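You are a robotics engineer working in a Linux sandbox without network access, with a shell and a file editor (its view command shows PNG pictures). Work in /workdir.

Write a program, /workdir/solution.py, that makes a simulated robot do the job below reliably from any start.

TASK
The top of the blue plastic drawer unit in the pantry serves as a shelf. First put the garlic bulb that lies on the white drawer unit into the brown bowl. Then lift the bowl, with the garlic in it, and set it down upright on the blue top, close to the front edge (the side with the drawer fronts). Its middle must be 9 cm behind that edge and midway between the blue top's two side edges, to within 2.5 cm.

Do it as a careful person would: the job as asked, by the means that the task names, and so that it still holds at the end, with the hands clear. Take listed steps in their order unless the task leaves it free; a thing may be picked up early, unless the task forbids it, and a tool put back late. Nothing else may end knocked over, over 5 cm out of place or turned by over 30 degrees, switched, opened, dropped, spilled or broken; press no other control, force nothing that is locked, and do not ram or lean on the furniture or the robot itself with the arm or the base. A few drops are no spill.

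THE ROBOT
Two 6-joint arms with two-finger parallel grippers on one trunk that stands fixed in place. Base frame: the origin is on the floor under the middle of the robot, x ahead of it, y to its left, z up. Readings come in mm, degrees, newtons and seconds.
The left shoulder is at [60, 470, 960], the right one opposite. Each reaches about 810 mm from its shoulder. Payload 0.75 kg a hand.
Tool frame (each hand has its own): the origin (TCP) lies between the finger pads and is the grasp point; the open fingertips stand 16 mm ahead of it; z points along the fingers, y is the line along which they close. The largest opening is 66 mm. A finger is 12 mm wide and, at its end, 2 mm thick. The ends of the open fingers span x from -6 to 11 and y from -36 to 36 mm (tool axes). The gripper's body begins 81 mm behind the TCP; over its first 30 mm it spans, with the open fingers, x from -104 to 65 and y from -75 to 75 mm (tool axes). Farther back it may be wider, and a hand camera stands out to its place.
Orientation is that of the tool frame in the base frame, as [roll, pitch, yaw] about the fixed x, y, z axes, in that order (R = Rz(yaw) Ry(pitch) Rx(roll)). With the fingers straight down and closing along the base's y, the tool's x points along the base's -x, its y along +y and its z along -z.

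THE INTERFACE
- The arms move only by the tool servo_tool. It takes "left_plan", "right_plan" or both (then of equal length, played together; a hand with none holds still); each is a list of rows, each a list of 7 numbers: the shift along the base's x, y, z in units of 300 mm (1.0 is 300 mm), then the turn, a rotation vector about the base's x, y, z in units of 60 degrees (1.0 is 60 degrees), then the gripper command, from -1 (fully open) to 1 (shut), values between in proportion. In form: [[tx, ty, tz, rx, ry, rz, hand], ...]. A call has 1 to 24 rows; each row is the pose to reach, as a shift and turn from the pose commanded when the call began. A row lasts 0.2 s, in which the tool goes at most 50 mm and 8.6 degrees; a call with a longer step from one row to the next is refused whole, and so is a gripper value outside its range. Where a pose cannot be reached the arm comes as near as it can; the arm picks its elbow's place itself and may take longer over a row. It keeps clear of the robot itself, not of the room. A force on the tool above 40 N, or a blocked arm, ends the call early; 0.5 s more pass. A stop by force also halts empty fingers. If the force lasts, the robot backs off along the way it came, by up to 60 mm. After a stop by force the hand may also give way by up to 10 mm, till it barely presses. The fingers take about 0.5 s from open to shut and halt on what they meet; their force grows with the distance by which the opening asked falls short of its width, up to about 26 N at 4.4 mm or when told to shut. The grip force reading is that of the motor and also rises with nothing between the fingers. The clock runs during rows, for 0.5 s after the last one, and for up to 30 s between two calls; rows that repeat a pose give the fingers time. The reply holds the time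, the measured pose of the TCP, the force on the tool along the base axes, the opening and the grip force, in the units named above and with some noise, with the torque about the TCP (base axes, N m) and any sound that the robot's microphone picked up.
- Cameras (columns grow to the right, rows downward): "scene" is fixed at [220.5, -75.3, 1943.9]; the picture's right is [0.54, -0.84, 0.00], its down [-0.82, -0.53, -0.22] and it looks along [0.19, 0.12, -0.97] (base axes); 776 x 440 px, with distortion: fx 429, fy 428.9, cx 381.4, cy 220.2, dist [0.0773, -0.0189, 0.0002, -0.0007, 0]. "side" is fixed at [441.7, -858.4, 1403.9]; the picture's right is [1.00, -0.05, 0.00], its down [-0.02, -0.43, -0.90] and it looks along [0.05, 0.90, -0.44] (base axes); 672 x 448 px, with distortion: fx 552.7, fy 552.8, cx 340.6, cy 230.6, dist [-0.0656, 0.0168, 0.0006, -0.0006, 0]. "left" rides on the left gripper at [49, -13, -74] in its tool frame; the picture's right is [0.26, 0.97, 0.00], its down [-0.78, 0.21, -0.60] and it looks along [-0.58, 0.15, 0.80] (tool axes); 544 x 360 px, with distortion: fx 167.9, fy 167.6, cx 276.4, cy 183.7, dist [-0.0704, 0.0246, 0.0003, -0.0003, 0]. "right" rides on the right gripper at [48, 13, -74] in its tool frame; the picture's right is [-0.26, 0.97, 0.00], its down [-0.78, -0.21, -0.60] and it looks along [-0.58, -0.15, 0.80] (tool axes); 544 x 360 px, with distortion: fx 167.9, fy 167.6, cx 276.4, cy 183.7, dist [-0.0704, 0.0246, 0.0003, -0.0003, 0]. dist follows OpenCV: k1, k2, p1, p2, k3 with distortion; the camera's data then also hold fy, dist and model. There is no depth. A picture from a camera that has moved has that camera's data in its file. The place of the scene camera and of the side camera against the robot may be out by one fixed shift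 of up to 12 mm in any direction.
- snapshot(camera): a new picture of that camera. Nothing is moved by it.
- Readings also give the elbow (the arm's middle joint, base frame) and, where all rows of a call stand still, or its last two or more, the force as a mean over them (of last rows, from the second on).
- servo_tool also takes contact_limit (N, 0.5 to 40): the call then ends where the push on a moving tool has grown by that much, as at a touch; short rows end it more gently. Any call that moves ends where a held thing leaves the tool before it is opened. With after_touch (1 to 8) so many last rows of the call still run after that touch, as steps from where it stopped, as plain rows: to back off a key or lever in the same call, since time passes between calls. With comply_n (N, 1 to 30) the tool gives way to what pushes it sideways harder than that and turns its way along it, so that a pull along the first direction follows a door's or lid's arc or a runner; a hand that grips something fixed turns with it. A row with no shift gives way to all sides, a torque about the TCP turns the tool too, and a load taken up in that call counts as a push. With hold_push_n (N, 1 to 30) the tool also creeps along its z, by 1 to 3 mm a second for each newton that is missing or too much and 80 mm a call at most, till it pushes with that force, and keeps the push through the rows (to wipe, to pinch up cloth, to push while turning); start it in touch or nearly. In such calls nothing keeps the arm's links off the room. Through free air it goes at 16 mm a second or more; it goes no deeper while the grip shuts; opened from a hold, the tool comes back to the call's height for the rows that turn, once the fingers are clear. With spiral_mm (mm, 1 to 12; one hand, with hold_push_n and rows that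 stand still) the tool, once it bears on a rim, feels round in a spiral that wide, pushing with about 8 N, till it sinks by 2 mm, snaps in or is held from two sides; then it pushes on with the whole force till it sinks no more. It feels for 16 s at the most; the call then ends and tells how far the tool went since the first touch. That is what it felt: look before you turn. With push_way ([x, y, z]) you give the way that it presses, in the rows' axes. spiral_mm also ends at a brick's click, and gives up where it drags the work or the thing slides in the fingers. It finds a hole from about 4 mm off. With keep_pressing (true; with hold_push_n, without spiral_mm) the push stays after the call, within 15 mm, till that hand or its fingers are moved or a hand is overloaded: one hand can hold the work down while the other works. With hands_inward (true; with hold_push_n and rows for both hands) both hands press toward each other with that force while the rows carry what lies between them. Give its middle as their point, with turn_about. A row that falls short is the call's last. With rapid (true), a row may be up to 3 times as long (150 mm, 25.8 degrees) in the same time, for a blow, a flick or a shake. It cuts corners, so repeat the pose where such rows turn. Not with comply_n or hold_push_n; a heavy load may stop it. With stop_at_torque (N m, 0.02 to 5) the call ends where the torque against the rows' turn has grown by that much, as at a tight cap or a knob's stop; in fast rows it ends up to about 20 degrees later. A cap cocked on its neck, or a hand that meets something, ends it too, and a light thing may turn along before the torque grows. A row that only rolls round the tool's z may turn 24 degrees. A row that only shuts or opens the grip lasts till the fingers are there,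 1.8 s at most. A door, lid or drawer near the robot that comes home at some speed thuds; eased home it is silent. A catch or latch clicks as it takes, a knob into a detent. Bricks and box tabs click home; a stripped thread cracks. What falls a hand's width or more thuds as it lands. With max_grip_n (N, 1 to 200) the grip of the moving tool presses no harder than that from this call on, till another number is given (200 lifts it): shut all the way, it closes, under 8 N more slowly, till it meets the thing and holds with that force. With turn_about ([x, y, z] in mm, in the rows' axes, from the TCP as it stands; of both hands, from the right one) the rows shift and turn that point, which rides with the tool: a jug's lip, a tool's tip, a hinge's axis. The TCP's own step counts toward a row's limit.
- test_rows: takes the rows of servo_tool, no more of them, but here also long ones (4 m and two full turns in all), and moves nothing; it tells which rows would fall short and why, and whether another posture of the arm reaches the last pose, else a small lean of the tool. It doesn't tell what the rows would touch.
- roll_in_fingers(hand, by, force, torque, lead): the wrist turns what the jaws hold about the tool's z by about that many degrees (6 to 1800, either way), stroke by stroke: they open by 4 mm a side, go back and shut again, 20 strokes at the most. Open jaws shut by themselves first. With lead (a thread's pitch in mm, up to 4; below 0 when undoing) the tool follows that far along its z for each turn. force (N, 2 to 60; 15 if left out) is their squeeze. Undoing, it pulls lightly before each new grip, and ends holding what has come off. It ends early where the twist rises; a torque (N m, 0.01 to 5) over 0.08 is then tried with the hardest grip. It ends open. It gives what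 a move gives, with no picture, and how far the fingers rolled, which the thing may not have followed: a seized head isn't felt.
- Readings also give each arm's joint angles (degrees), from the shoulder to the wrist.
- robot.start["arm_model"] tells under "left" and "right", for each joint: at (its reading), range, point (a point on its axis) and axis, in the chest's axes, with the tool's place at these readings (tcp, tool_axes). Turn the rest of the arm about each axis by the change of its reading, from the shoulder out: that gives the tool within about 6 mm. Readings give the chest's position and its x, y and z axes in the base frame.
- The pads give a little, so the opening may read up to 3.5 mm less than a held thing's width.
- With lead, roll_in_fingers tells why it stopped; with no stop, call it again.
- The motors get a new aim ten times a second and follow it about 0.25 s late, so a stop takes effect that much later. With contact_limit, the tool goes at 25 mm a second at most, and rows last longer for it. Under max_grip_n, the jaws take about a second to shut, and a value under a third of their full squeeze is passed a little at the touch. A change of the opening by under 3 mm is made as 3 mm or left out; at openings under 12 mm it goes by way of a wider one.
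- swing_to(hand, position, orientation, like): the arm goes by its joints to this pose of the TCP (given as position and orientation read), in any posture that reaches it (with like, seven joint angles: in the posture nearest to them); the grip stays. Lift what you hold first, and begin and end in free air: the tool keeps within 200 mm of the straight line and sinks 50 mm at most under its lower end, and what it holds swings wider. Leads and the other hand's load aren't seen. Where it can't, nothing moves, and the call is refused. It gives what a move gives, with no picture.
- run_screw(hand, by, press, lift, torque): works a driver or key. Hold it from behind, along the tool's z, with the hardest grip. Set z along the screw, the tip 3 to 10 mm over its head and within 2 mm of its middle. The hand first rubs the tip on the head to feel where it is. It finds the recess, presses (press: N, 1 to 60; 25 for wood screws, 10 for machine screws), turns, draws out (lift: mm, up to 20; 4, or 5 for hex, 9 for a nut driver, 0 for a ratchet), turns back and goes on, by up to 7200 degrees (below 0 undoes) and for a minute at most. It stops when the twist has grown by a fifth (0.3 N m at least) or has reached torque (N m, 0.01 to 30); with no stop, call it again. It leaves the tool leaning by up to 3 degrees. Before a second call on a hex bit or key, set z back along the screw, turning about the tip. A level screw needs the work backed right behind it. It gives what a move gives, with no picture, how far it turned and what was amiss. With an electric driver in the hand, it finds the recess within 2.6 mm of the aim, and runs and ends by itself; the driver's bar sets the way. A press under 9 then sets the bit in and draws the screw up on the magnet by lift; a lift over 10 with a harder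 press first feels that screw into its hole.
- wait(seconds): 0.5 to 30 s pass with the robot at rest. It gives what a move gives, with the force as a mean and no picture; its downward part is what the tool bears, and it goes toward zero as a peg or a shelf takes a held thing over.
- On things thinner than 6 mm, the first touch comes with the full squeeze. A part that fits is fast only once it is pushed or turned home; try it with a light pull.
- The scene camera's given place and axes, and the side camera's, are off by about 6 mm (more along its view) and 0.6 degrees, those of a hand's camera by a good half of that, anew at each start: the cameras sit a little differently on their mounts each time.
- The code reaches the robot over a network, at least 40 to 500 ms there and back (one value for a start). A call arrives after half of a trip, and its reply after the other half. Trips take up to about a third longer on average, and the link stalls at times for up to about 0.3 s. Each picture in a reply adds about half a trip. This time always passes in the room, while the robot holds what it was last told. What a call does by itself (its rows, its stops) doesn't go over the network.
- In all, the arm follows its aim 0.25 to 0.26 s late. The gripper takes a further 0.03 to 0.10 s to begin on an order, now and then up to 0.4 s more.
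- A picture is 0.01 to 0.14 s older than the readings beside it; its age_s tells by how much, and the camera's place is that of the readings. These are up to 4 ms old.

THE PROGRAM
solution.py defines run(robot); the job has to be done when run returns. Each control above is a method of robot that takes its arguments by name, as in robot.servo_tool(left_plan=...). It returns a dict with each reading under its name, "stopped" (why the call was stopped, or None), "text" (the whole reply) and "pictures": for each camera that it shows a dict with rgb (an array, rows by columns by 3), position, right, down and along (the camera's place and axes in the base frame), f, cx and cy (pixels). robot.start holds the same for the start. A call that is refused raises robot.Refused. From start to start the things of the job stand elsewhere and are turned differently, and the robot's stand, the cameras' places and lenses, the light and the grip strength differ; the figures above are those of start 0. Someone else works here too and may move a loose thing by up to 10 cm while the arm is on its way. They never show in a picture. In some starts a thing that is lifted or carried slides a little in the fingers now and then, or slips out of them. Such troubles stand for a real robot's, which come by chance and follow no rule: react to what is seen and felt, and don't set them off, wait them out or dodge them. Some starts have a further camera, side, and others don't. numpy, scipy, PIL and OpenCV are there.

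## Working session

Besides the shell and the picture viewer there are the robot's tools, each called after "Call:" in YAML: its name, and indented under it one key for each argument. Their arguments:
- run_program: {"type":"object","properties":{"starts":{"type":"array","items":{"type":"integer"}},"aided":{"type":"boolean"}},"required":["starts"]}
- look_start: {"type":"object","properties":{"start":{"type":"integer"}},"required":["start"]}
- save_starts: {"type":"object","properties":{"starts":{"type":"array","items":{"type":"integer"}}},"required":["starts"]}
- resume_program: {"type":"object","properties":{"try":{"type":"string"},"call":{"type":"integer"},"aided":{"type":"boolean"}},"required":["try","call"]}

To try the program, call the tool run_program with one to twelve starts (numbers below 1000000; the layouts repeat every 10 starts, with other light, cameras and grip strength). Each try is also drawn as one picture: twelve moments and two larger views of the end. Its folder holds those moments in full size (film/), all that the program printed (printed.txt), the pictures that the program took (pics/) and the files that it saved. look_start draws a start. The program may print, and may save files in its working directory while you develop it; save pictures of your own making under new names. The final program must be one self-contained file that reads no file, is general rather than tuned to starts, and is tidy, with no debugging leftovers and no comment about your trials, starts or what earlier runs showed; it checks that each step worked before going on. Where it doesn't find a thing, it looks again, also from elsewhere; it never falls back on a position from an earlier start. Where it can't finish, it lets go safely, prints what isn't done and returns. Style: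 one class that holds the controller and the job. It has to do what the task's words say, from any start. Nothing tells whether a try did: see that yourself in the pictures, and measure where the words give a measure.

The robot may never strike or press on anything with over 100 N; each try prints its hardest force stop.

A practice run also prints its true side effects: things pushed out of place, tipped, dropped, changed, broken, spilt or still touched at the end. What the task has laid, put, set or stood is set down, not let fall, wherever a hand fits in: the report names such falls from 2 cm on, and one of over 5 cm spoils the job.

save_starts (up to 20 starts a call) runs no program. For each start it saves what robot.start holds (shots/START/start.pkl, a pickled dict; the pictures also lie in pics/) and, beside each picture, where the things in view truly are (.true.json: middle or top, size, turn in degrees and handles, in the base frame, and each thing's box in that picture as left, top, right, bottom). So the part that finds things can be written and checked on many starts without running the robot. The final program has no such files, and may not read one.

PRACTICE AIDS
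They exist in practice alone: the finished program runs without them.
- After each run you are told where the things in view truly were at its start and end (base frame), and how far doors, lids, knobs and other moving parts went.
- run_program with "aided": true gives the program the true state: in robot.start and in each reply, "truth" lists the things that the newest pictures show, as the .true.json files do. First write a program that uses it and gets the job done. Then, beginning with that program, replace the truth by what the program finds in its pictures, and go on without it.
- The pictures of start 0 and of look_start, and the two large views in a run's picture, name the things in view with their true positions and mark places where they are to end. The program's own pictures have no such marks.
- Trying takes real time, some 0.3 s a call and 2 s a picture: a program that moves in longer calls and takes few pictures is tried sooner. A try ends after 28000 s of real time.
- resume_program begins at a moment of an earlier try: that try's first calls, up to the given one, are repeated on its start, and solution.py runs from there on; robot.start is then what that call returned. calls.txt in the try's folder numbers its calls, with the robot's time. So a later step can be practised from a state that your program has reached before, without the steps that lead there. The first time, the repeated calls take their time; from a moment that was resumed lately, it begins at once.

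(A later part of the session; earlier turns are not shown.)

View /tmp/m_a.png

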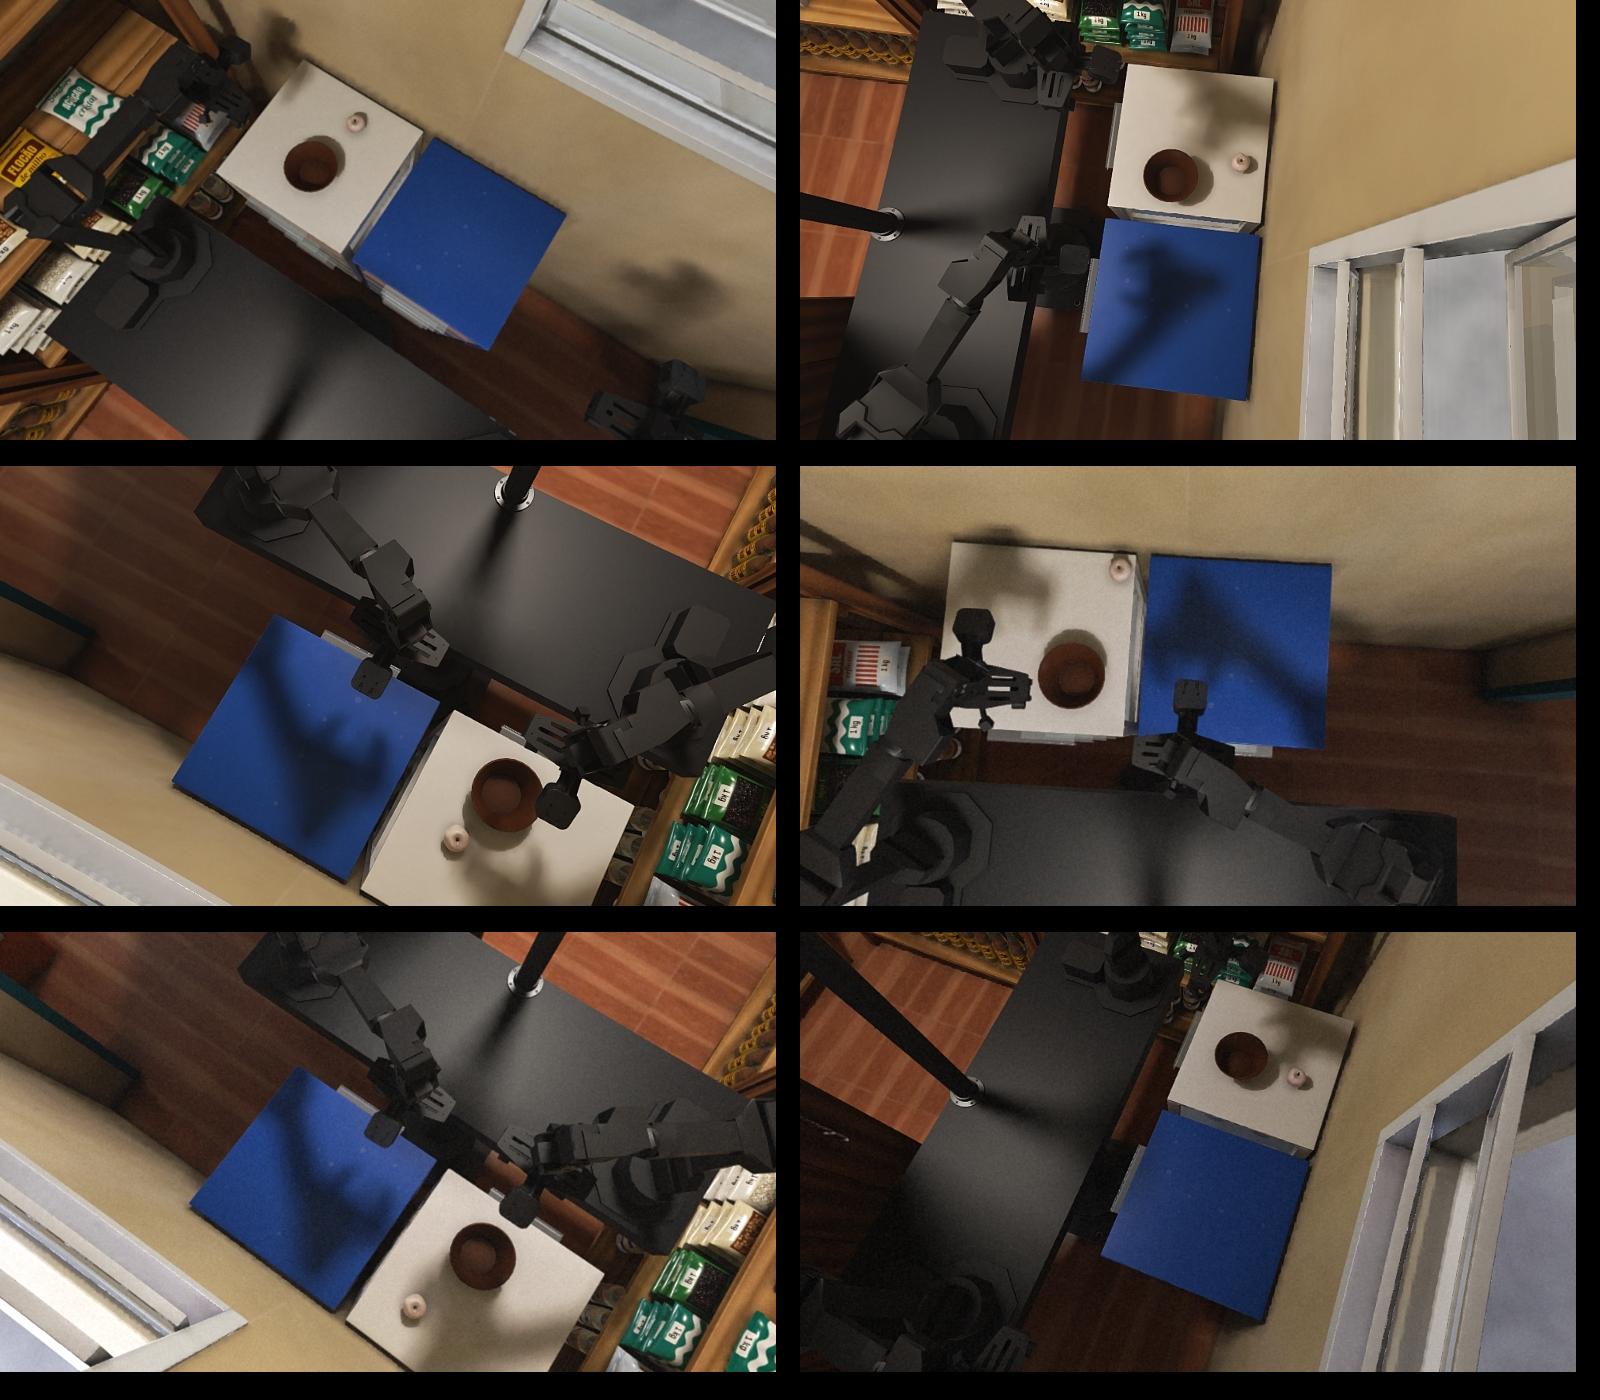

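View /tmp/m_b.png

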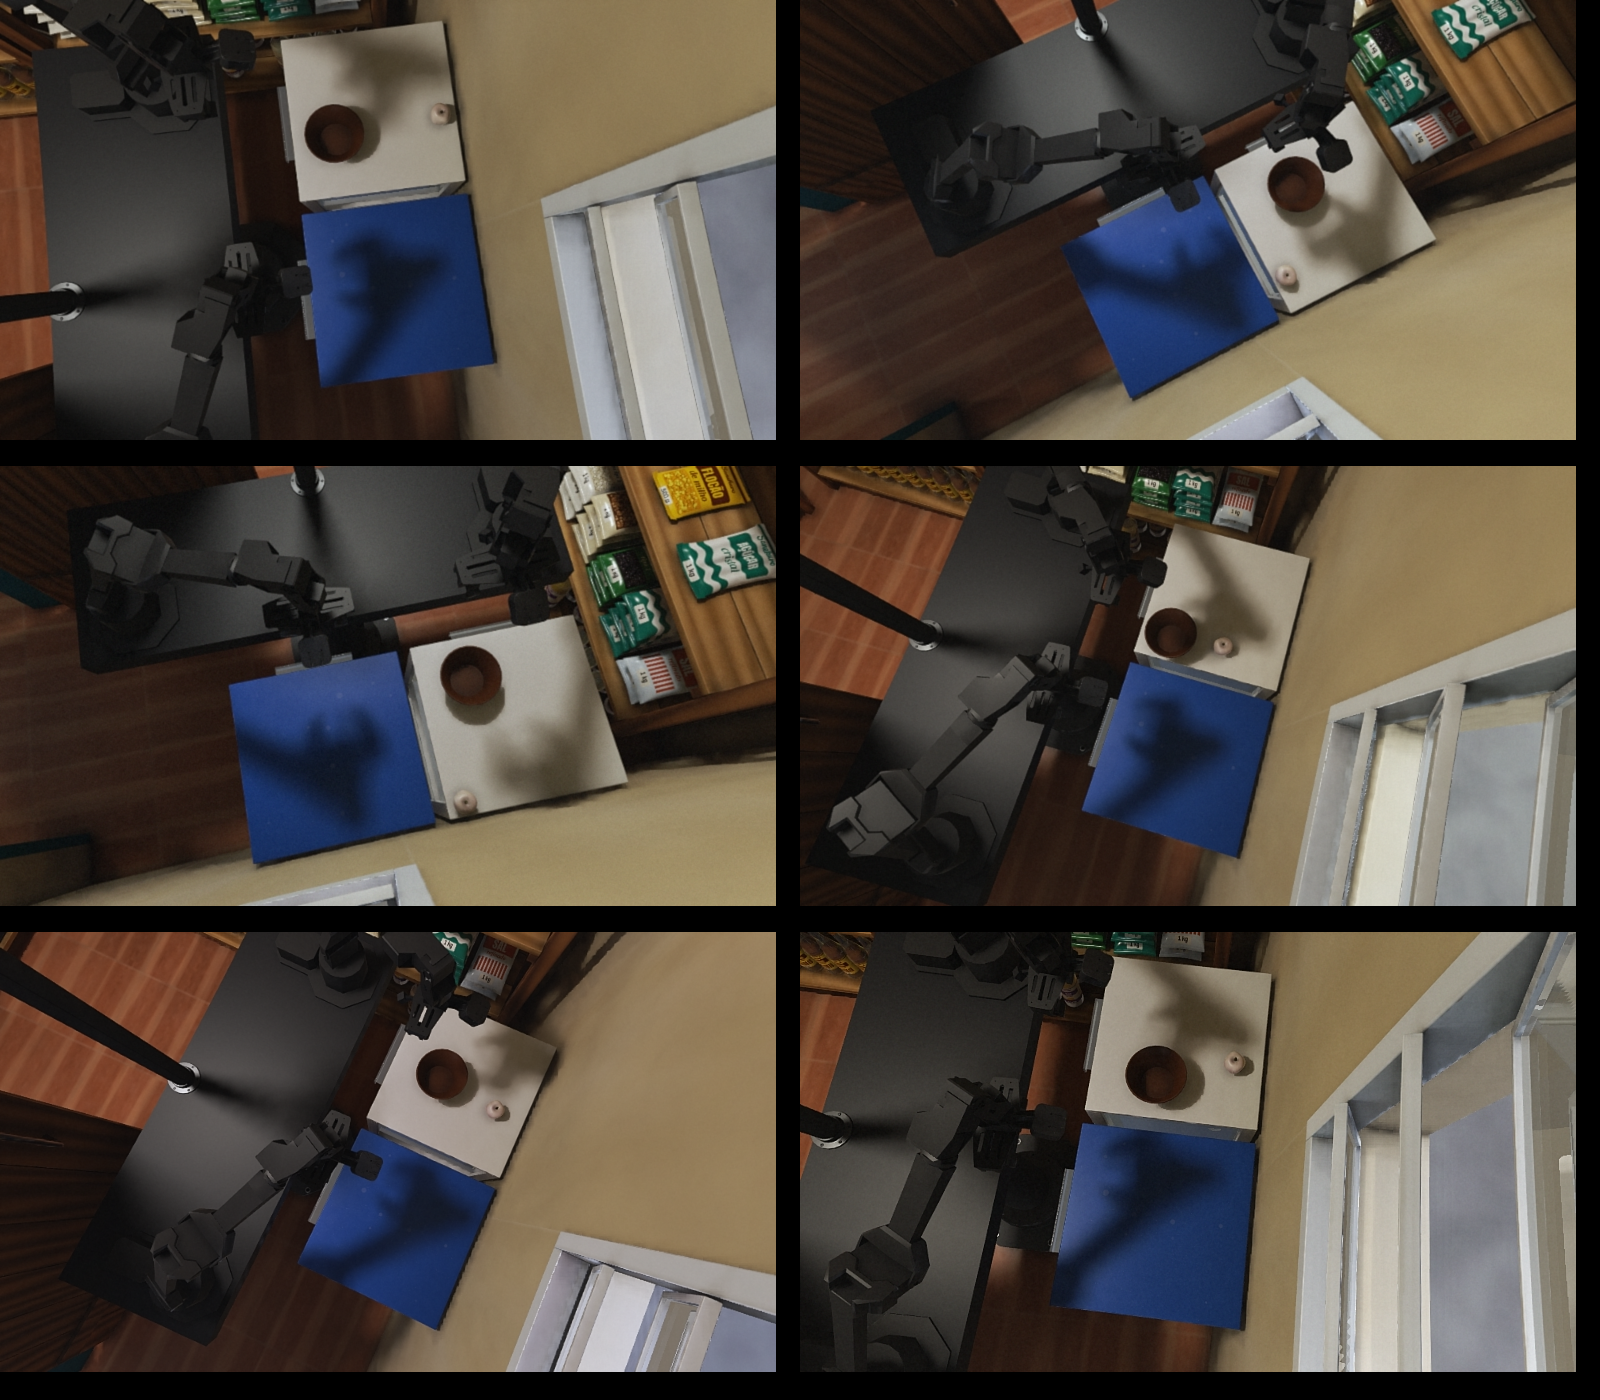

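```bash
cd /workdir; python3 -c "
from PIL import Image
import numpy as np
W=Image.new('RGB',(1360,1360))
for i,s in enumerate([1,3,6,10,14,16]):
    W.paste(Image.open(f'shots/{s}/pics/000_side.png'),((i%2)*680,(i//2)*452))
W.save(f'/tmp/m_a.png')
W=Image.new('RGB',(1640,1090))
for i,s in enumerate([1,2,3,4,6,7,8,9]):
    W.paste(Image.open(f'shots/{s}/pics/000_left.png'),((i%3)*546,(i//3)*362))
W.paste(Image.open(f'shots/1/pics/000_right.png'),(2*546,2*362))
W.save(f'/tmp/m_b.png')
"
```

```text
(no output)
```

View /tmp/m_a.png

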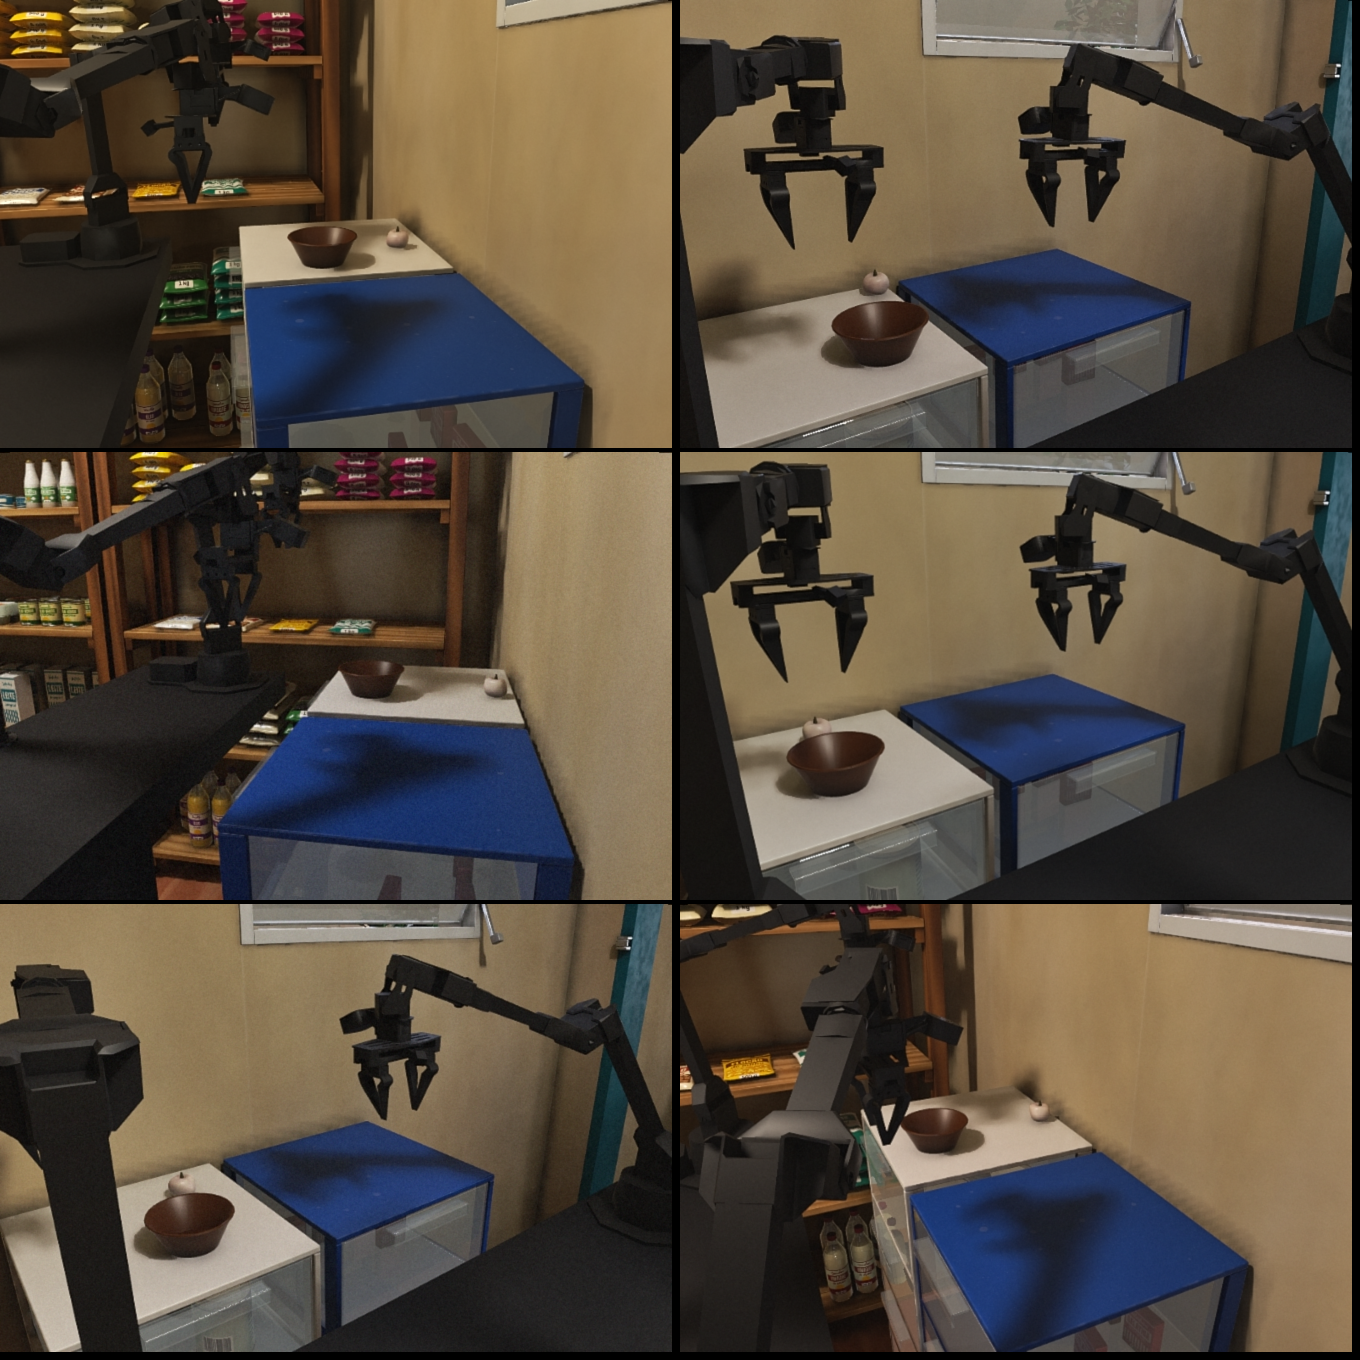

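View /tmp/m_b.png

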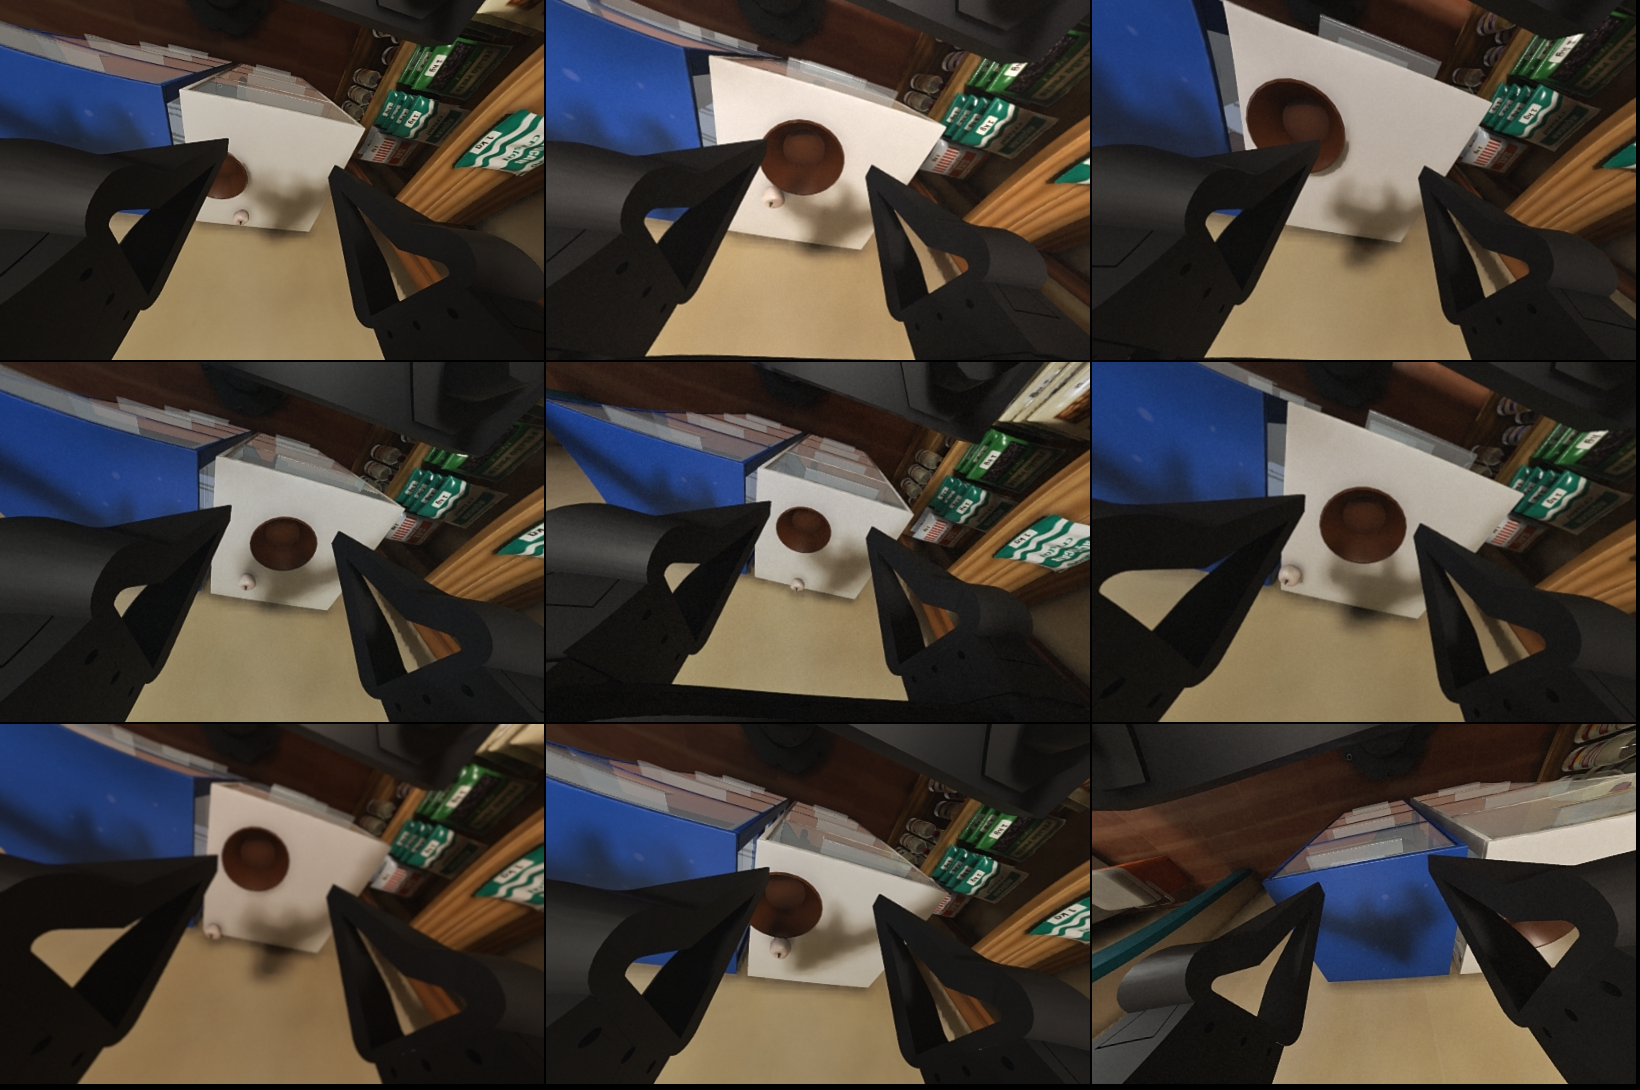

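```bash
cd /workdir; cat > solution.py <<'E'
import numpy as np, time
def show(tag, r):
    print('-----',tag, [k for k in r if k not in ('text',)], list(r.get('pictures',{})))
    print(r['text'])
    if 'truth' in r: print('TRUTH', r['truth'])
def run(robot):
    print([a for a in dir(robot) if not a.startswith('_')])
    show('start', robot.start)
    r=robot.servo_tool(right_plan=[[0,-0.15*(i+1),0.03*(i+1),0,0,0,-1] for i in range(8)])
    show('servo', r)
    r=robot.snapshot(camera='scene'); show('snap', r)
    r=robot.test_rows(left_plan=[[1.5,0,0,0,0,0,-1]]); show('test', r)
    r=robot.test_rows(left_plan=[[.5,0,0,0,0,0,-1]]); show('test', r)
    r=robot.wait(seconds=0.5); show('wait', r)
    r=robot.servo_tool(left_plan=[[0,0,0,0,0,0,0]]); show('grip', r)
    r=robot.servo_tool(left_plan=[[0,0,0,0,0,0,1]]); show('grip', r)
    r=robot.snapshot(camera='left'); show('snap', r)
    r=robot.servo_tool(left_plan=[[0,0,0,0,0,0,-1]]); show('grip', r)
    for k in range(3):
        r=robot.servo_tool(left_plan=[[0,0,-0.1*(i+1)/2,0,0,0,-1] for i in range(2)]); print(r['left_position'], r['left_orientation'], r['left_force'],r['clock'])
    r=robot.servo_tool(left_plan=[[0,0,-0.1*(i+1)/2,0,0,0,-1] for i in range(10)], contact_limit=5); show('contact', r)
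    r=robot.wait(seconds=0.5); show('wait', r)
    r=robot.servo_tool(left_plan=[[0,0,0.1*(i+1)/2,0,0,0,-1] for i in range(6)]); show('up', r)
E
```

```text
(no output)
```

Call:
run_program:
  starts: [3]
  aided: true

```text
start 3: the program ran to its end; ended at 20 s after 15 calls; force stops 0; side effects: none; picture: runs/002_start3/film.png
truly, at the start (base frame, mm): garlic bulb middle [647.0, 134.0, 898.0], turned -55.0 degrees; dessert bowl middle [416.0, 210.0, 907.0], turned 10.0 degrees; party drawers top top [495.0, -120.0, 880.0], turned -90.0 degrees; milk powder tin middle [417.0, 224.0, 725.0], turned 106.0 degrees; top drawer tower drawer middle [487.0, 300.0, 729.0], slid to -0.0 (shut 0.0, open 304.0); milk powder tin middle [567.0, 226.0, 725.0], turned 172.0 degrees; milk powder tin middle [566.0, 375.0, 725.0], turned 94.0 degrees; top party drawers party drawer middle [487.0, -120.0, 729.0], slid to 0.0 (shut 0.0, open 304.0)
truly, at the end (base frame, mm): garlic bulb middle [647.0, 134.0, 898.0], turned -55.0 degrees; dessert bowl middle [437.0, 176.0, 907.0], turned 5.0 degrees; party drawers top top [495.0, -120.0, 880.0], turned -90.0 degrees; milk powder tin middle [417.0, 224.0, 725.0], turned 106.0 degrees; top drawer tower drawer middle [487.0, 300.0, 729.0], slid to -0.0 (shut 0.0, open 304.0); milk powder tin middle [567.0, 226.0, 725.0], turned 172.0 degrees; milk powder tin middle [566.0, 375.0, 725.0], turned 94.0 degrees
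truly, parts that move: top drawer tower drawer slides from 0 (shut) to 304 (open) mm: -0 at the start, -0 to -0 on the way, -0 at the end; top party drawers party drawer slides from 0 (shut) to 304 (open) mm: 0 at the start, 0 to 0 on the way, 0 at the end; second drawer tower drawer slides from 0 (shut) to 304 (open) mm: 0 at the start, 0 to 0 on the way, 0 at the end
 drawer tower drawer', 'centre': [487.0, 300.0, 512.0], 'handles': [[277.0, 300.0, 628.0]], 'moves': 'slides', 'axis': [-1.0, 0.0, 0.0], 'now': 0.0, 'shut_open': [0.0, 304.0]}, {'name': 'jelly powder box', 'centre': [591.0, -20.0, 708.0], 'size': [70.0, 22.0, 85.0], 'yaw': -96.0, 'tilt': 0, 'foot_top_z': [665.0, 750.0]}]
----- up ['stopped', 'clock', 'left_position', 'left_orientation', 'left_force', 'left_moment', 'left_width', 'left_grasp_force', 'left_joint angles', 'left_elbow', 'right_position', 'right_orientation', 'right_force', 'right_moment', 'right_width', 'right_grasp_force', 'right_joint angles', 'right_elbow', "left joints allow a turn about the tool's z of", 'chest position', 'chest axes', 'truth', 'pictures'] []
clock: 19.8
left_position: [359.8, 292.8, 977.5]
left_orientation: [178.8, -1.8, -179.8]
left_force: [-0.4, 0.9, -9.5]
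left_moment: [-0.25, -0.38, 0.01]
left_width: 66.0
left_grasp_force: 0.1
left_joint angles: [30.6, 1.5, 0.0, 104.3, -0.1, 76.5, 30.8]
left_elbow: [117.9, 435.9, 1258.2]
right_position: [290.7, -387.1, 1161.5]
right_orientation: [-179.9, -0.9, 179.9]
right_force: [-1.0, -1.4, -1.6]
right_moment: [0.17, -0.18, 0.04]
right_width: 66.0
right_grasp_force: 0.0
right_joint angles: [19.5, -17.9, 0.0, 89.0, 0.3, 109.8, 19.6]
right_elbow: [25.8, -482.0, 1264.1]
left joints allow a turn about the tool's z of: [200.0, -140.0]
chest position: [-0.2, -0.0, 959.9]
chest axes: [[1.0, 0.0, 0.0], [0.0, 1.0, 0.0], [0.0, 0.0, 1.0]]
TRUTH [{'name': 'garlic bulb', 'centre': [647.0, 134.0, 898.0], 'size': [49.0, 49.0, 37.0], 'yaw': -55.0, 'tilt': 0, 'foot_top_z': [880.0, 917.0]}, {'name': 'dessert bowl', 'centre': [437.0, 176.0, 907.0], 'size': [130.0, 130.0, 53.0], 'yaw': 5.0, 'tilt': 0, 'foot_top_z': [880.0, 933.0]}, {'name': 'party drawers top', 'top': [495.0, -120.0, 880.0], 'size': [378.0, 378.0], 'yaw': -90.0}, {'name': 'milk powder tin', 'centre': [417.0, 224.0, 725.0], 'size': [100.0, 100.0, 120.0], 'yaw': 106.0, 'tilt': 0, 'foot_top_z': [665.0, 785.0]}, {'name': 'top drawer tower drawer', 'centre': [487.0, 300.0, 729.0], 'handles': [[277.0, 300.0, 845.0]], 'moves': 'slides', 'axis': [-1.0, 0.0, 0.0], 'now': -0.0, 'shut_open': [0.0, 304.0]}, {'name': 'milk powder tin', 'centre': [567.0, 226.0, 725.0], 'size': [100.0, 100.0, 120.0], 'yaw': 172.0, 'tilt': 0, 'foot_top_z': [665.0, 785.0]}, {'name': 'milk powder tin', 'centre': [566.0, 375.0, 725.0], 'size': [100.0, 100.0, 120.0], 'yaw': 94.0, 'tilt': 0, 'foot_top_z': [665.0, 785.0]}]
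```

```bash
cd /workdir; ls runs/002_start3 runs/002_start3/*/; cat runs/002_start3/calls.txt; grep -v '^TRUTH' runs/002_start3/printed.txt | grep -v '^right_\|^chest' | cut -c1-400
```

```text
runs/002_start3:
calls.txt
film
film.png
pics
printed.txt
solution.py

runs/002_start3/film/:
00_0s.png
01_0s.png
02_3s.png
03_3s.png
04_3s.png
05_8s.png
06_8s.png
07_17s.png
08_17s.png
09_17s.png
10_20s.png
11_20s.png

runs/002_start3/pics/:
000_left.json
000_left.png
000_right.json
000_right.png
000_scene.json
000_scene.png
000_side.json
000_side.png
002_scene.json
002_scene.png
008_left.json
008_left.png
1 2.3 s servo_tool
2 2.5 s snapshot
3 2.8 s test_rows
4 3.0 s test_rows
5 4.2 s wait
6 5.3 s servo_tool
7 6.4 s servo_tool
8 6.6 s snapshot
9 8.1 s servo_tool
10 9.2 s servo_tool
11 10.3 s servo_tool
12 11.3 s servo_tool
13 16.6 s servo_tool
14 17.8 s wait
15 19.8 s servo_tool
['Refused', 'start']
----- start ['stopped', 'clock', 'left_position', 'left_orientation', 'left_force', 'left_moment', 'left_width', 'left_grasp_force', 'left_joint angles', 'left_elbow', 'right_position', 'right_orientation', 'right_force', 'right_moment', 'right_width', 'right_grasp_force', 'right_joint angles', 'right_elbow', 'chest position', 'chest axes', 'truth', 'pictures', 'arm_model'] ['scene', 'right', 'lef
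clock: 0.0
left_position: [362.5, 291.3, 1084.9]
left_orientation: [179.6, -0.5, -180.0]
left_force: [0.3, -0.8, 0.9]
left_moment: [-0.04, -0.01, -0.01]
left_width: 66.0
left_grasp_force: 0.1
left_joint angles: [30.6, -1.0, 0.0, 86.5, -0.1, 95.2, 30.5]
left_elbow: [107.1, 442.1, 1261.1]
----- servo ['stopped', 'clock', 'left_position', 'left_orientation', 'left_force', 'left_moment', 'left_width', 'left_grasp_force', 'left_joint angles', 'left_elbow', 'right_position', 'right_orientation', 'right_force', 'right_moment', 'right_width', 'right_grasp_force', 'right_joint angles', 'right_elbow', "right joints allow a turn about the tool's z of", 'chest position', 'chest axes', 'truth
clock: 2.3
left_position: [362.6, 291.3, 1084.9]
left_orientation: [179.6, -0.4, -180.0]
left_force: [0.2, 1.6, -0.3]
left_moment: [-0.02, 0.14, -0.03]
left_width: 66.0
left_grasp_force: 0.0
left_joint angles: [30.6, -1.0, 0.0, 86.5, -0.1, 95.1, 30.5]
left_elbow: [107.1, 442.1, 1261.1]
right joints allow a turn about the tool's z of: [150.0, -190.0]
----- snap ['stopped', 'taken', 'truth', 'pictures'] ['scene']
taken
----- test ['stopped', 'left hand would fall short', 'truth', 'pictures'] []
left hand would fall short: row 1 (row 1: the arm is stretched; short by 275.0 mm and 0.0 degrees; no clear posture reaches the last pose from here)
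----- test ['stopped', 'every row is in reach', 'truth', 'pictures'] []
every row is in reach
----- wait ['stopped', 'clock', 'left_position', 'left_orientation', 'left_force', 'left_mean force', 'left_moment', 'left_width', 'left_grasp_force', 'left_joint angles', 'left_elbow', 'right_position', 'right_orientation', 'right_force', 'right_mean force', 'right_moment', 'right_width', 'right_grasp_force', 'right_joint angles', 'right_elbow', 'chest position', 'chest axes', 'truth', 'pictures'
clock: 4.2
left_position: [362.6, 291.2, 1084.9]
left_orientation: [179.6, -0.4, -180.0]
left_force: [-0.1, -0.2, 0.6]
left_mean force: [-0.06, 0.37, -0.11]
left_moment: [-0.02, 0.1, -0.05]
left_width: 66.0
left_grasp_force: 0.0
left_joint angles: [30.6, -1.0, 0.0, 86.4, -0.1, 95.1, 30.5]
left_elbow: [107.1, 442.1, 1261.1]
----- grip ['stopped', 'clock', 'left_position', 'left_orientation', 'left_force', 'left_mean force', 'left_moment', 'left_width', 'left_grasp_force', 'left_joint angles', 'left_elbow', 'right_position', 'right_orientation', 'right_force', 'right_mean force', 'right_moment', 'right_width', 'right_grasp_force', 'right_joint angles', 'right_elbow', "left joints allow a turn about the tool's z of", '
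clock: 5.3
left_position: [362.7, 291.3, 1084.9]
left_orientation: [179.6, -0.4, -180.0]
left_force: [-0.4, -0.1, -0.6]
left_mean force: [-0.15, 0.64, 0.14]
left_moment: [-0.04, 0.16, -0.03]
left_width: 33.0
left_grasp_force: 0.0
left_joint angles: [30.6, -1.0, 0.0, 86.4, -0.1, 95.1, 30.5]
left_elbow: [107.1, 442.1, 1261.1]
left joints allow a turn about the tool's z of: [200.0, -140.0]
----- grip ['stopped', 'clock', 'left_position', 'left_orientation', 'left_force', 'left_mean force', 'left_moment', 'left_width', 'left_grasp_force', 'left_joint angles', 'left_elbow', 'right_position', 'right_orientation', 'right_force', 'right_mean force', 'right_moment', 'right_width', 'right_grasp_force', 'right_joint angles', 'right_elbow', "left joints allow a turn about the tool's z of", '
clock: 6.4
left_position: [362.7, 291.3, 1084.9]
left_orientation: [179.6, -0.4, -180.0]
left_force: [-0.1, 1.1, 0.6]
left_mean force: [-0.18, 0.67, 0.0]
left_moment: [-0.07, 0.15, 0.03]
left_width: 0.0
left_grasp_force: 25.8
left_joint angles: [30.6, -1.0, 0.0, 86.4, -0.2, 95.1, 30.5]
left_elbow: [107.1, 442.1, 1261.1]
left joints allow a turn about the tool's z of: [200.0, -140.0]
----- snap ['stopped', 'taken', 'truth', 'pictures'] ['left']
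taken
----- grip ['stopped', 'clock', 'left_position', 'left_orientation', 'left_force', 'left_mean force', 'left_moment', 'left_width', 'left_grasp_force', 'left_joint angles', 'left_elbow', 'right_position', 'right_orientation', 'right_force', 'right_mean force', 'right_moment', 'right_width', 'right_grasp_force', 'right_joint angles', 'right_elbow', "left joints allow a turn about the tool's z of", '
clock: 8.1
left_position: [362.5, 291.5, 1085.0]
left_orientation: [179.5, -0.4, -180.0]
left_force: [0.0, 0.3, 0.3]
left_mean force: [-0.88, 1.0, -0.99]
left_moment: [0.01, 0.2, -0.05]
left_width: 66.0
left_grasp_force: 0.1
left_joint angles: [30.6, -1.0, 0.0, 86.4, -0.2, 95.2, 30.6]
left_elbow: [107.1, 442.1, 1261.1]
left joints allow a turn about the tool's z of: [200.0, -140.0]
[362.9, 291.0, 1055.8] [179.5, -0.5, 179.9] [9.3, -4.9, 7.1] 9.2
[362.2, 291.6, 1027.4] [179.6, -0.3, 179.9] [7.4, -3.4, 7.0] 10.3
[361.7, 291.8, 1002.0] [179.8, 0.2, 179.9] [1.8, -1.1, 7.8] 11.3
----- contact ['stopped', 'clock', 'left_position', 'left_orientation', 'left_force', 'left_moment', 'left_width', 'left_grasp_force', 'left_joint angles', 'left_elbow', 'right_position', 'right_orientation', 'right_force', 'right_moment', 'right_width', 'right_grasp_force', 'right_joint angles', 'right_elbow', "left joints allow a turn about the tool's z of", 'chest position', 'chest axes', 'stop
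clock: 16.6
left_position: [361.3, 291.7, 897.3]
left_orientation: [180.0, 0.3, 179.6]
left_force: [-1.6, -0.3, -2.7]
left_moment: [-0.26, -0.45, -0.09]
left_width: 66.0
left_grasp_force: 0.3
left_joint angles: [30.7, 6.3, 0.0, 114.7, -0.1, 58.8, 30.3]
left_elbow: [139.0, 422.8, 1252.0]
left joints allow a turn about the tool's z of: [200.0, -140.0]
stopped in row 8 (left hand): the force on the tool changed by as much as was asked; the commanded pose now lies on the row's line, as far along as the tool got
----- wait ['stopped', 'clock', 'left_position', 'left_orientation', 'left_force', 'left_mean force', 'left_moment', 'left_width', 'left_grasp_force', 'left_joint angles', 'left_elbow', 'right_position', 'right_orientation', 'right_force', 'right_mean force', 'right_moment', 'right_width', 'right_grasp_force', 'right_joint angles', 'right_elbow', 'chest position', 'chest axes', 'truth', 'pictures'
clock: 17.8
left_position: [359.1, 293.0, 897.8]
left_orientation: [179.7, -0.4, -179.8]
left_force: [-4.9, 2.2, -2.4]
left_mean force: [-4.05, 2.4, -2.54]
left_moment: [-0.27, -0.41, 0.02]
left_width: 66.0
left_grasp_force: 0.0
left_joint angles: [30.7, 6.3, 0.0, 114.6, -0.1, 59.6, 30.9]
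left_elbow: [139.0, 422.8, 1252.0]
----- up ['stopped', 'clock', 'left_position', 'left_orientation', 'left_force', 'left_moment', 'left_width', 'left_grasp_force', 'left_joint angles', 'left_elbow', 'right_position', 'right_orientation', 'right_force', 'right_moment', 'right_width', 'right_grasp_force', 'right_joint angles', 'right_elbow', "left joints allow a turn about the tool's z of", 'chest position', 'chest axes', 'truth', '
clock: 19.8
left_position: [359.8, 292.8, 977.5]
left_orientation: [178.8, -1.8, -179.8]
left_force: [-0.4, 0.9, -9.5]
left_moment: [-0.25, -0.38, 0.01]
left_width: 66.0
left_grasp_force: 0.1
left_joint angles: [30.6, 1.5, 0.0, 104.3, -0.1, 76.5, 30.8]
left_elbow: [117.9, 435.9, 1258.2]
left joints allow a turn about the tool's z of: [200.0, -140.0]
```

View /workdir/runs/002_start3/film.png

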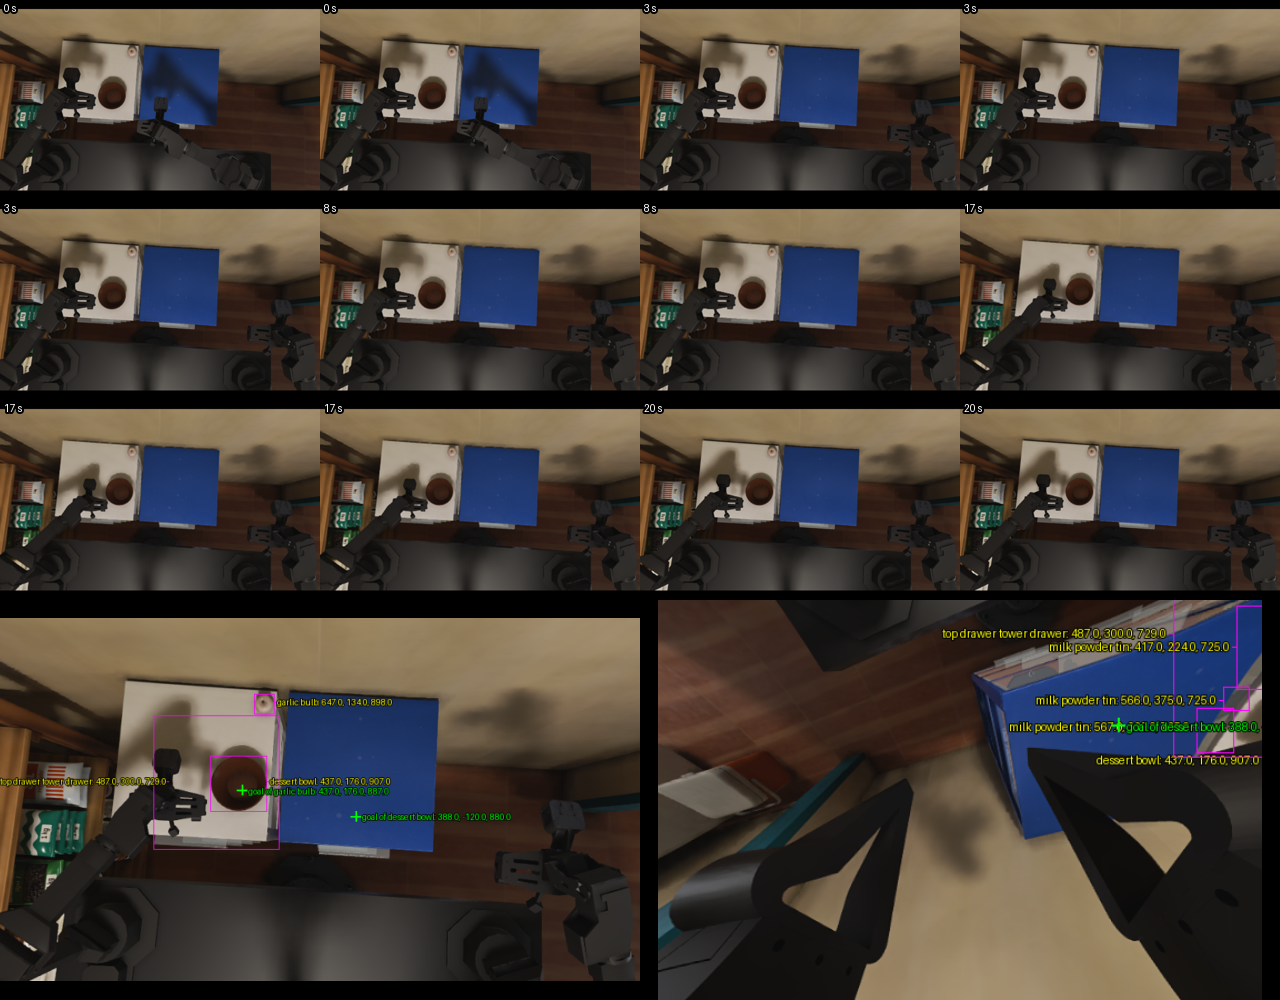

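Call:
save_starts:
  starts: [20,21,22,23,24,25,26,27,28,29,30,31,32,33,34,35,36,37,38,39]

```text
shots/20: start.pkl, pics/000_scene.true.json, pics/000_right.true.json, pics/000_left.true.json, pics/000_side.true.json
shots/21: start.pkl, pics/000_scene.true.json, pics/000_right.true.json, pics/000_left.true.json, pics/000_side.true.json
shots/22: start.pkl, pics/000_scene.true.json, pics/000_right.true.json, pics/000_left.true.json, pics/000_side.true.json
shots/23: start.pkl, pics/000_scene.true.json, pics/000_right.true.json, pics/000_left.true.json, pics/000_side.true.json
shots/24: start.pkl, pics/000_scene.true.json, pics/000_right.true.json, pics/000_left.true.json, pics/000_side.true.json
shots/25: start.pkl, pics/000_scene.true.json, pics/000_right.true.json, pics/000_left.true.json, pics/000_side.true.json
shots/26: start.pkl, pics/000_scene.true.json, pics/000_right.true.json, pics/000_left.true.json, pics/000_side.true.json
shots/27: start.pkl, pics/000_scene.true.json, pics/000_right.true.json, pics/000_left.true.json, pics/000_side.true.json
shots/28: start.pkl, pics/000_scene.true.json, pics/000_right.true.json, pics/000_left.true.json, pics/000_side.true.json
shots/29: start.pkl, pics/000_scene.true.json, pics/000_right.true.json, pics/000_left.true.json, pics/000_side.true.json
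shots/30: start.pkl, pics/000_scene.true.json, pics/000_right.true.json, pics/000_left.true.json, pics/000_side.true.json
shots/31: start.pkl, pics/000_scene.true.json, pics/000_right.true.json, pics/000_left.true.json, pics/000_side.true.json
shots/32: start.pkl, pics/000_scene.true.json, pics/000_right.true.json, pics/000_left.true.json, pics/000_side.true.json
shots/33: start.pkl, pics/000_scene.true.json, pics/000_right.true.json, pics/000_left.true.json, pics/000_side.true.json
shots/34: start.pkl, pics/000_scene.true.json, pics/000_right.true.json, pics/000_left.true.json, pics/000_side.true.json
shots/35: start.pkl, pics/000_scene.true.json, pics/000_right.true.json, pics/000_left.true.json, pics/000_side.true.json
shots/36: start.pkl, pics/000_scene.true.json, pics/000_right.true.json, pics/000_left.true.json, pics/000_side.true.json
shots/37: start.pkl, pics/000_scene.true.json, pics/000_right.true.json, pics/000_left.true.json, pics/000_side.true.json
shots/38: start.pkl, pics/000_scene.true.json, pics/000_right.true.json, pics/000_left.true.json, pics/000_side.true.json
shots/39: start.pkl, pics/000_scene.true.json, pics/000_right.true.json, pics/000_left.true.json, pics/000_side.true.json
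```

Call:
save_starts:
  starts: [40,41,42,43,44,45,46,47,48,49,50,51,52,53,54,55,56,57,58,59]

```text
shots/40: start.pkl, pics/000_scene.true.json, pics/000_right.true.json, pics/000_left.true.json, pics/000_side.true.json
shots/41: start.pkl, pics/000_scene.true.json, pics/000_right.true.json, pics/000_left.true.json, pics/000_side.true.json
shots/42: start.pkl, pics/000_scene.true.json, pics/000_right.true.json, pics/000_left.true.json, pics/000_side.true.json
shots/43: start.pkl, pics/000_scene.true.json, pics/000_right.true.json, pics/000_left.true.json, pics/000_side.true.json
shots/44: start.pkl, pics/000_scene.true.json, pics/000_right.true.json, pics/000_left.true.json, pics/000_side.true.json
shots/45: start.pkl, pics/000_scene.true.json, pics/000_right.true.json, pics/000_left.true.json, pics/000_side.true.json
shots/46: start.pkl, pics/000_scene.true.json, pics/000_right.true.json, pics/000_left.true.json, pics/000_side.true.json
shots/47: start.pkl, pics/000_scene.true.json, pics/000_right.true.json, pics/000_left.true.json, pics/000_side.true.json
shots/48: start.pkl, pics/000_scene.true.json, pics/000_right.true.json, pics/000_left.true.json, pics/000_side.true.json
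shots/49: start.pkl, pics/000_scene.true.json, pics/000_right.true.json, pics/000_left.true.json, pics/000_side.true.json
shots/50: start.pkl, pics/000_scene.true.json, pics/000_right.true.json, pics/000_left.true.json, pics/000_side.true.json
shots/51: start.pkl, pics/000_scene.true.json, pics/000_right.true.json, pics/000_left.true.json, pics/000_side.true.json
shots/52: start.pkl, pics/000_scene.true.json, pics/000_right.true.json, pics/000_left.true.json, pics/000_side.true.json
shots/53: start.pkl, pics/000_scene.true.json, pics/000_right.true.json, pics/000_left.true.json, pics/000_side.true.json
shots/54: start.pkl, pics/000_scene.true.json, pics/000_right.true.json, pics/000_left.true.json, pics/000_side.true.json
shots/55: start.pkl, pics/000_scene.true.json, pics/000_right.true.json, pics/000_left.true.json, pics/000_side.true.json
shots/56: start.pkl, pics/000_scene.true.json, pics/000_right.true.json, pics/000_left.true.json, pics/000_side.true.json
shots/57: start.pkl, pics/000_scene.true.json, pics/000_right.true.json, pics/000_left.true.json, pics/000_side.true.json
shots/58: start.pkl, pics/000_scene.true.json, pics/000_right.true.json, pics/000_left.true.json, pics/000_side.true.json
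shots/59: start.pkl, pics/000_scene.true.json, pics/000_right.true.json, pics/000_left.true.json, pics/000_side.true.json
```

```bash
cd /workdir; mkdir -p dev; cat > dev/common.py <<'E'
import pickle, json, numpy as np, cv2, glob, os
from PIL import Image
def load(s):
    d=pickle.load(open(f'/workdir/shots/{s}/start.pkl','rb'))
    T={}
    for f in glob.glob(f'/workdir/shots/{s}/pics/*.true.json'):
        for th in json.load(open(f))['things']: T.setdefault(th['name'],th)
    return d,T
def loadpic(path):
    p=json.load(open(path[:-4]+'.json')); p['rgb']=np.array(Image.open(path).convert('RGB')); return p
def project(p,X):
    R=np.array([p['right'],p['down'],p['along']]); c=(np.asarray(X,float)-np.array(p['position']))@R.T
    x=c[...,0]/c[...,2]; y=c[...,1]/c[...,2]; k1,k2,p1,p2,k3=p['dist']; r2=x*x+y*y
    g=1+k1*r2+k2*r2**2+k3*r2**3
    return np.stack([p['f']*(x*g+2*p1*x*y+p2*(r2+2*x*x))+p['cx'],p['fy']*(y*g+p1*(r2+2*y*y)+2*p2*x*y)+p['cy']],-1)
def plan(p,z,x0=200,x1=850,y0=-400,y1=650,res=1.5):
    xs=np.arange(x1,x0,-res); ys=np.arange(y1,y0,-res)
    X=np.stack(list(np.meshgrid(xs,ys,indexing='ij'))+[np.full((len(xs),len(ys)),z)],-1)
    uv=project(p,X).astype(np.float32)
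    return cv2.remap(p['rgb'],uv[...,0],uv[...,1],cv2.INTER_LINEAR),xs,ys
def montage(ims,cols,path):
    h=max(i.shape[0] for i in ims); w=max(i.shape[1] for i in ims); rows=-(-len(ims)//cols)
    M=np.zeros((rows*(h+2),cols*(w+2),3),np.uint8)
    for k,i in enumerate(ims):
        if i.ndim==2: i=np.dstack([i]*3)
        M[(k//cols)*(h+2):(k//cols)*(h+2)+i.shape[0],(k%cols)*(w+2):(k%cols)*(w+2)+i.shape[1]]=i
    Image.fromarray(M).save(path)
E
cat > dev/v1.py <<'E'
from common import *
import sys
ims=[]
for s in range(int(sys.argv[1]),int(sys.argv[2])):
    d,T=load(s); p=d['pictures']['scene']
    im,xs,ys=plan(p,880,res=2.6); im=im.copy()
    cv2.putText(im,str(s)+(' side' if 'side' in d['pictures'] else ''),(3,15),0,.5,(255,255,0))
    ims.append(im)
montage(ims,4,'/tmp/m_a.png')
E
sleep 1; ls shots | wc -l
```

```text
60
```

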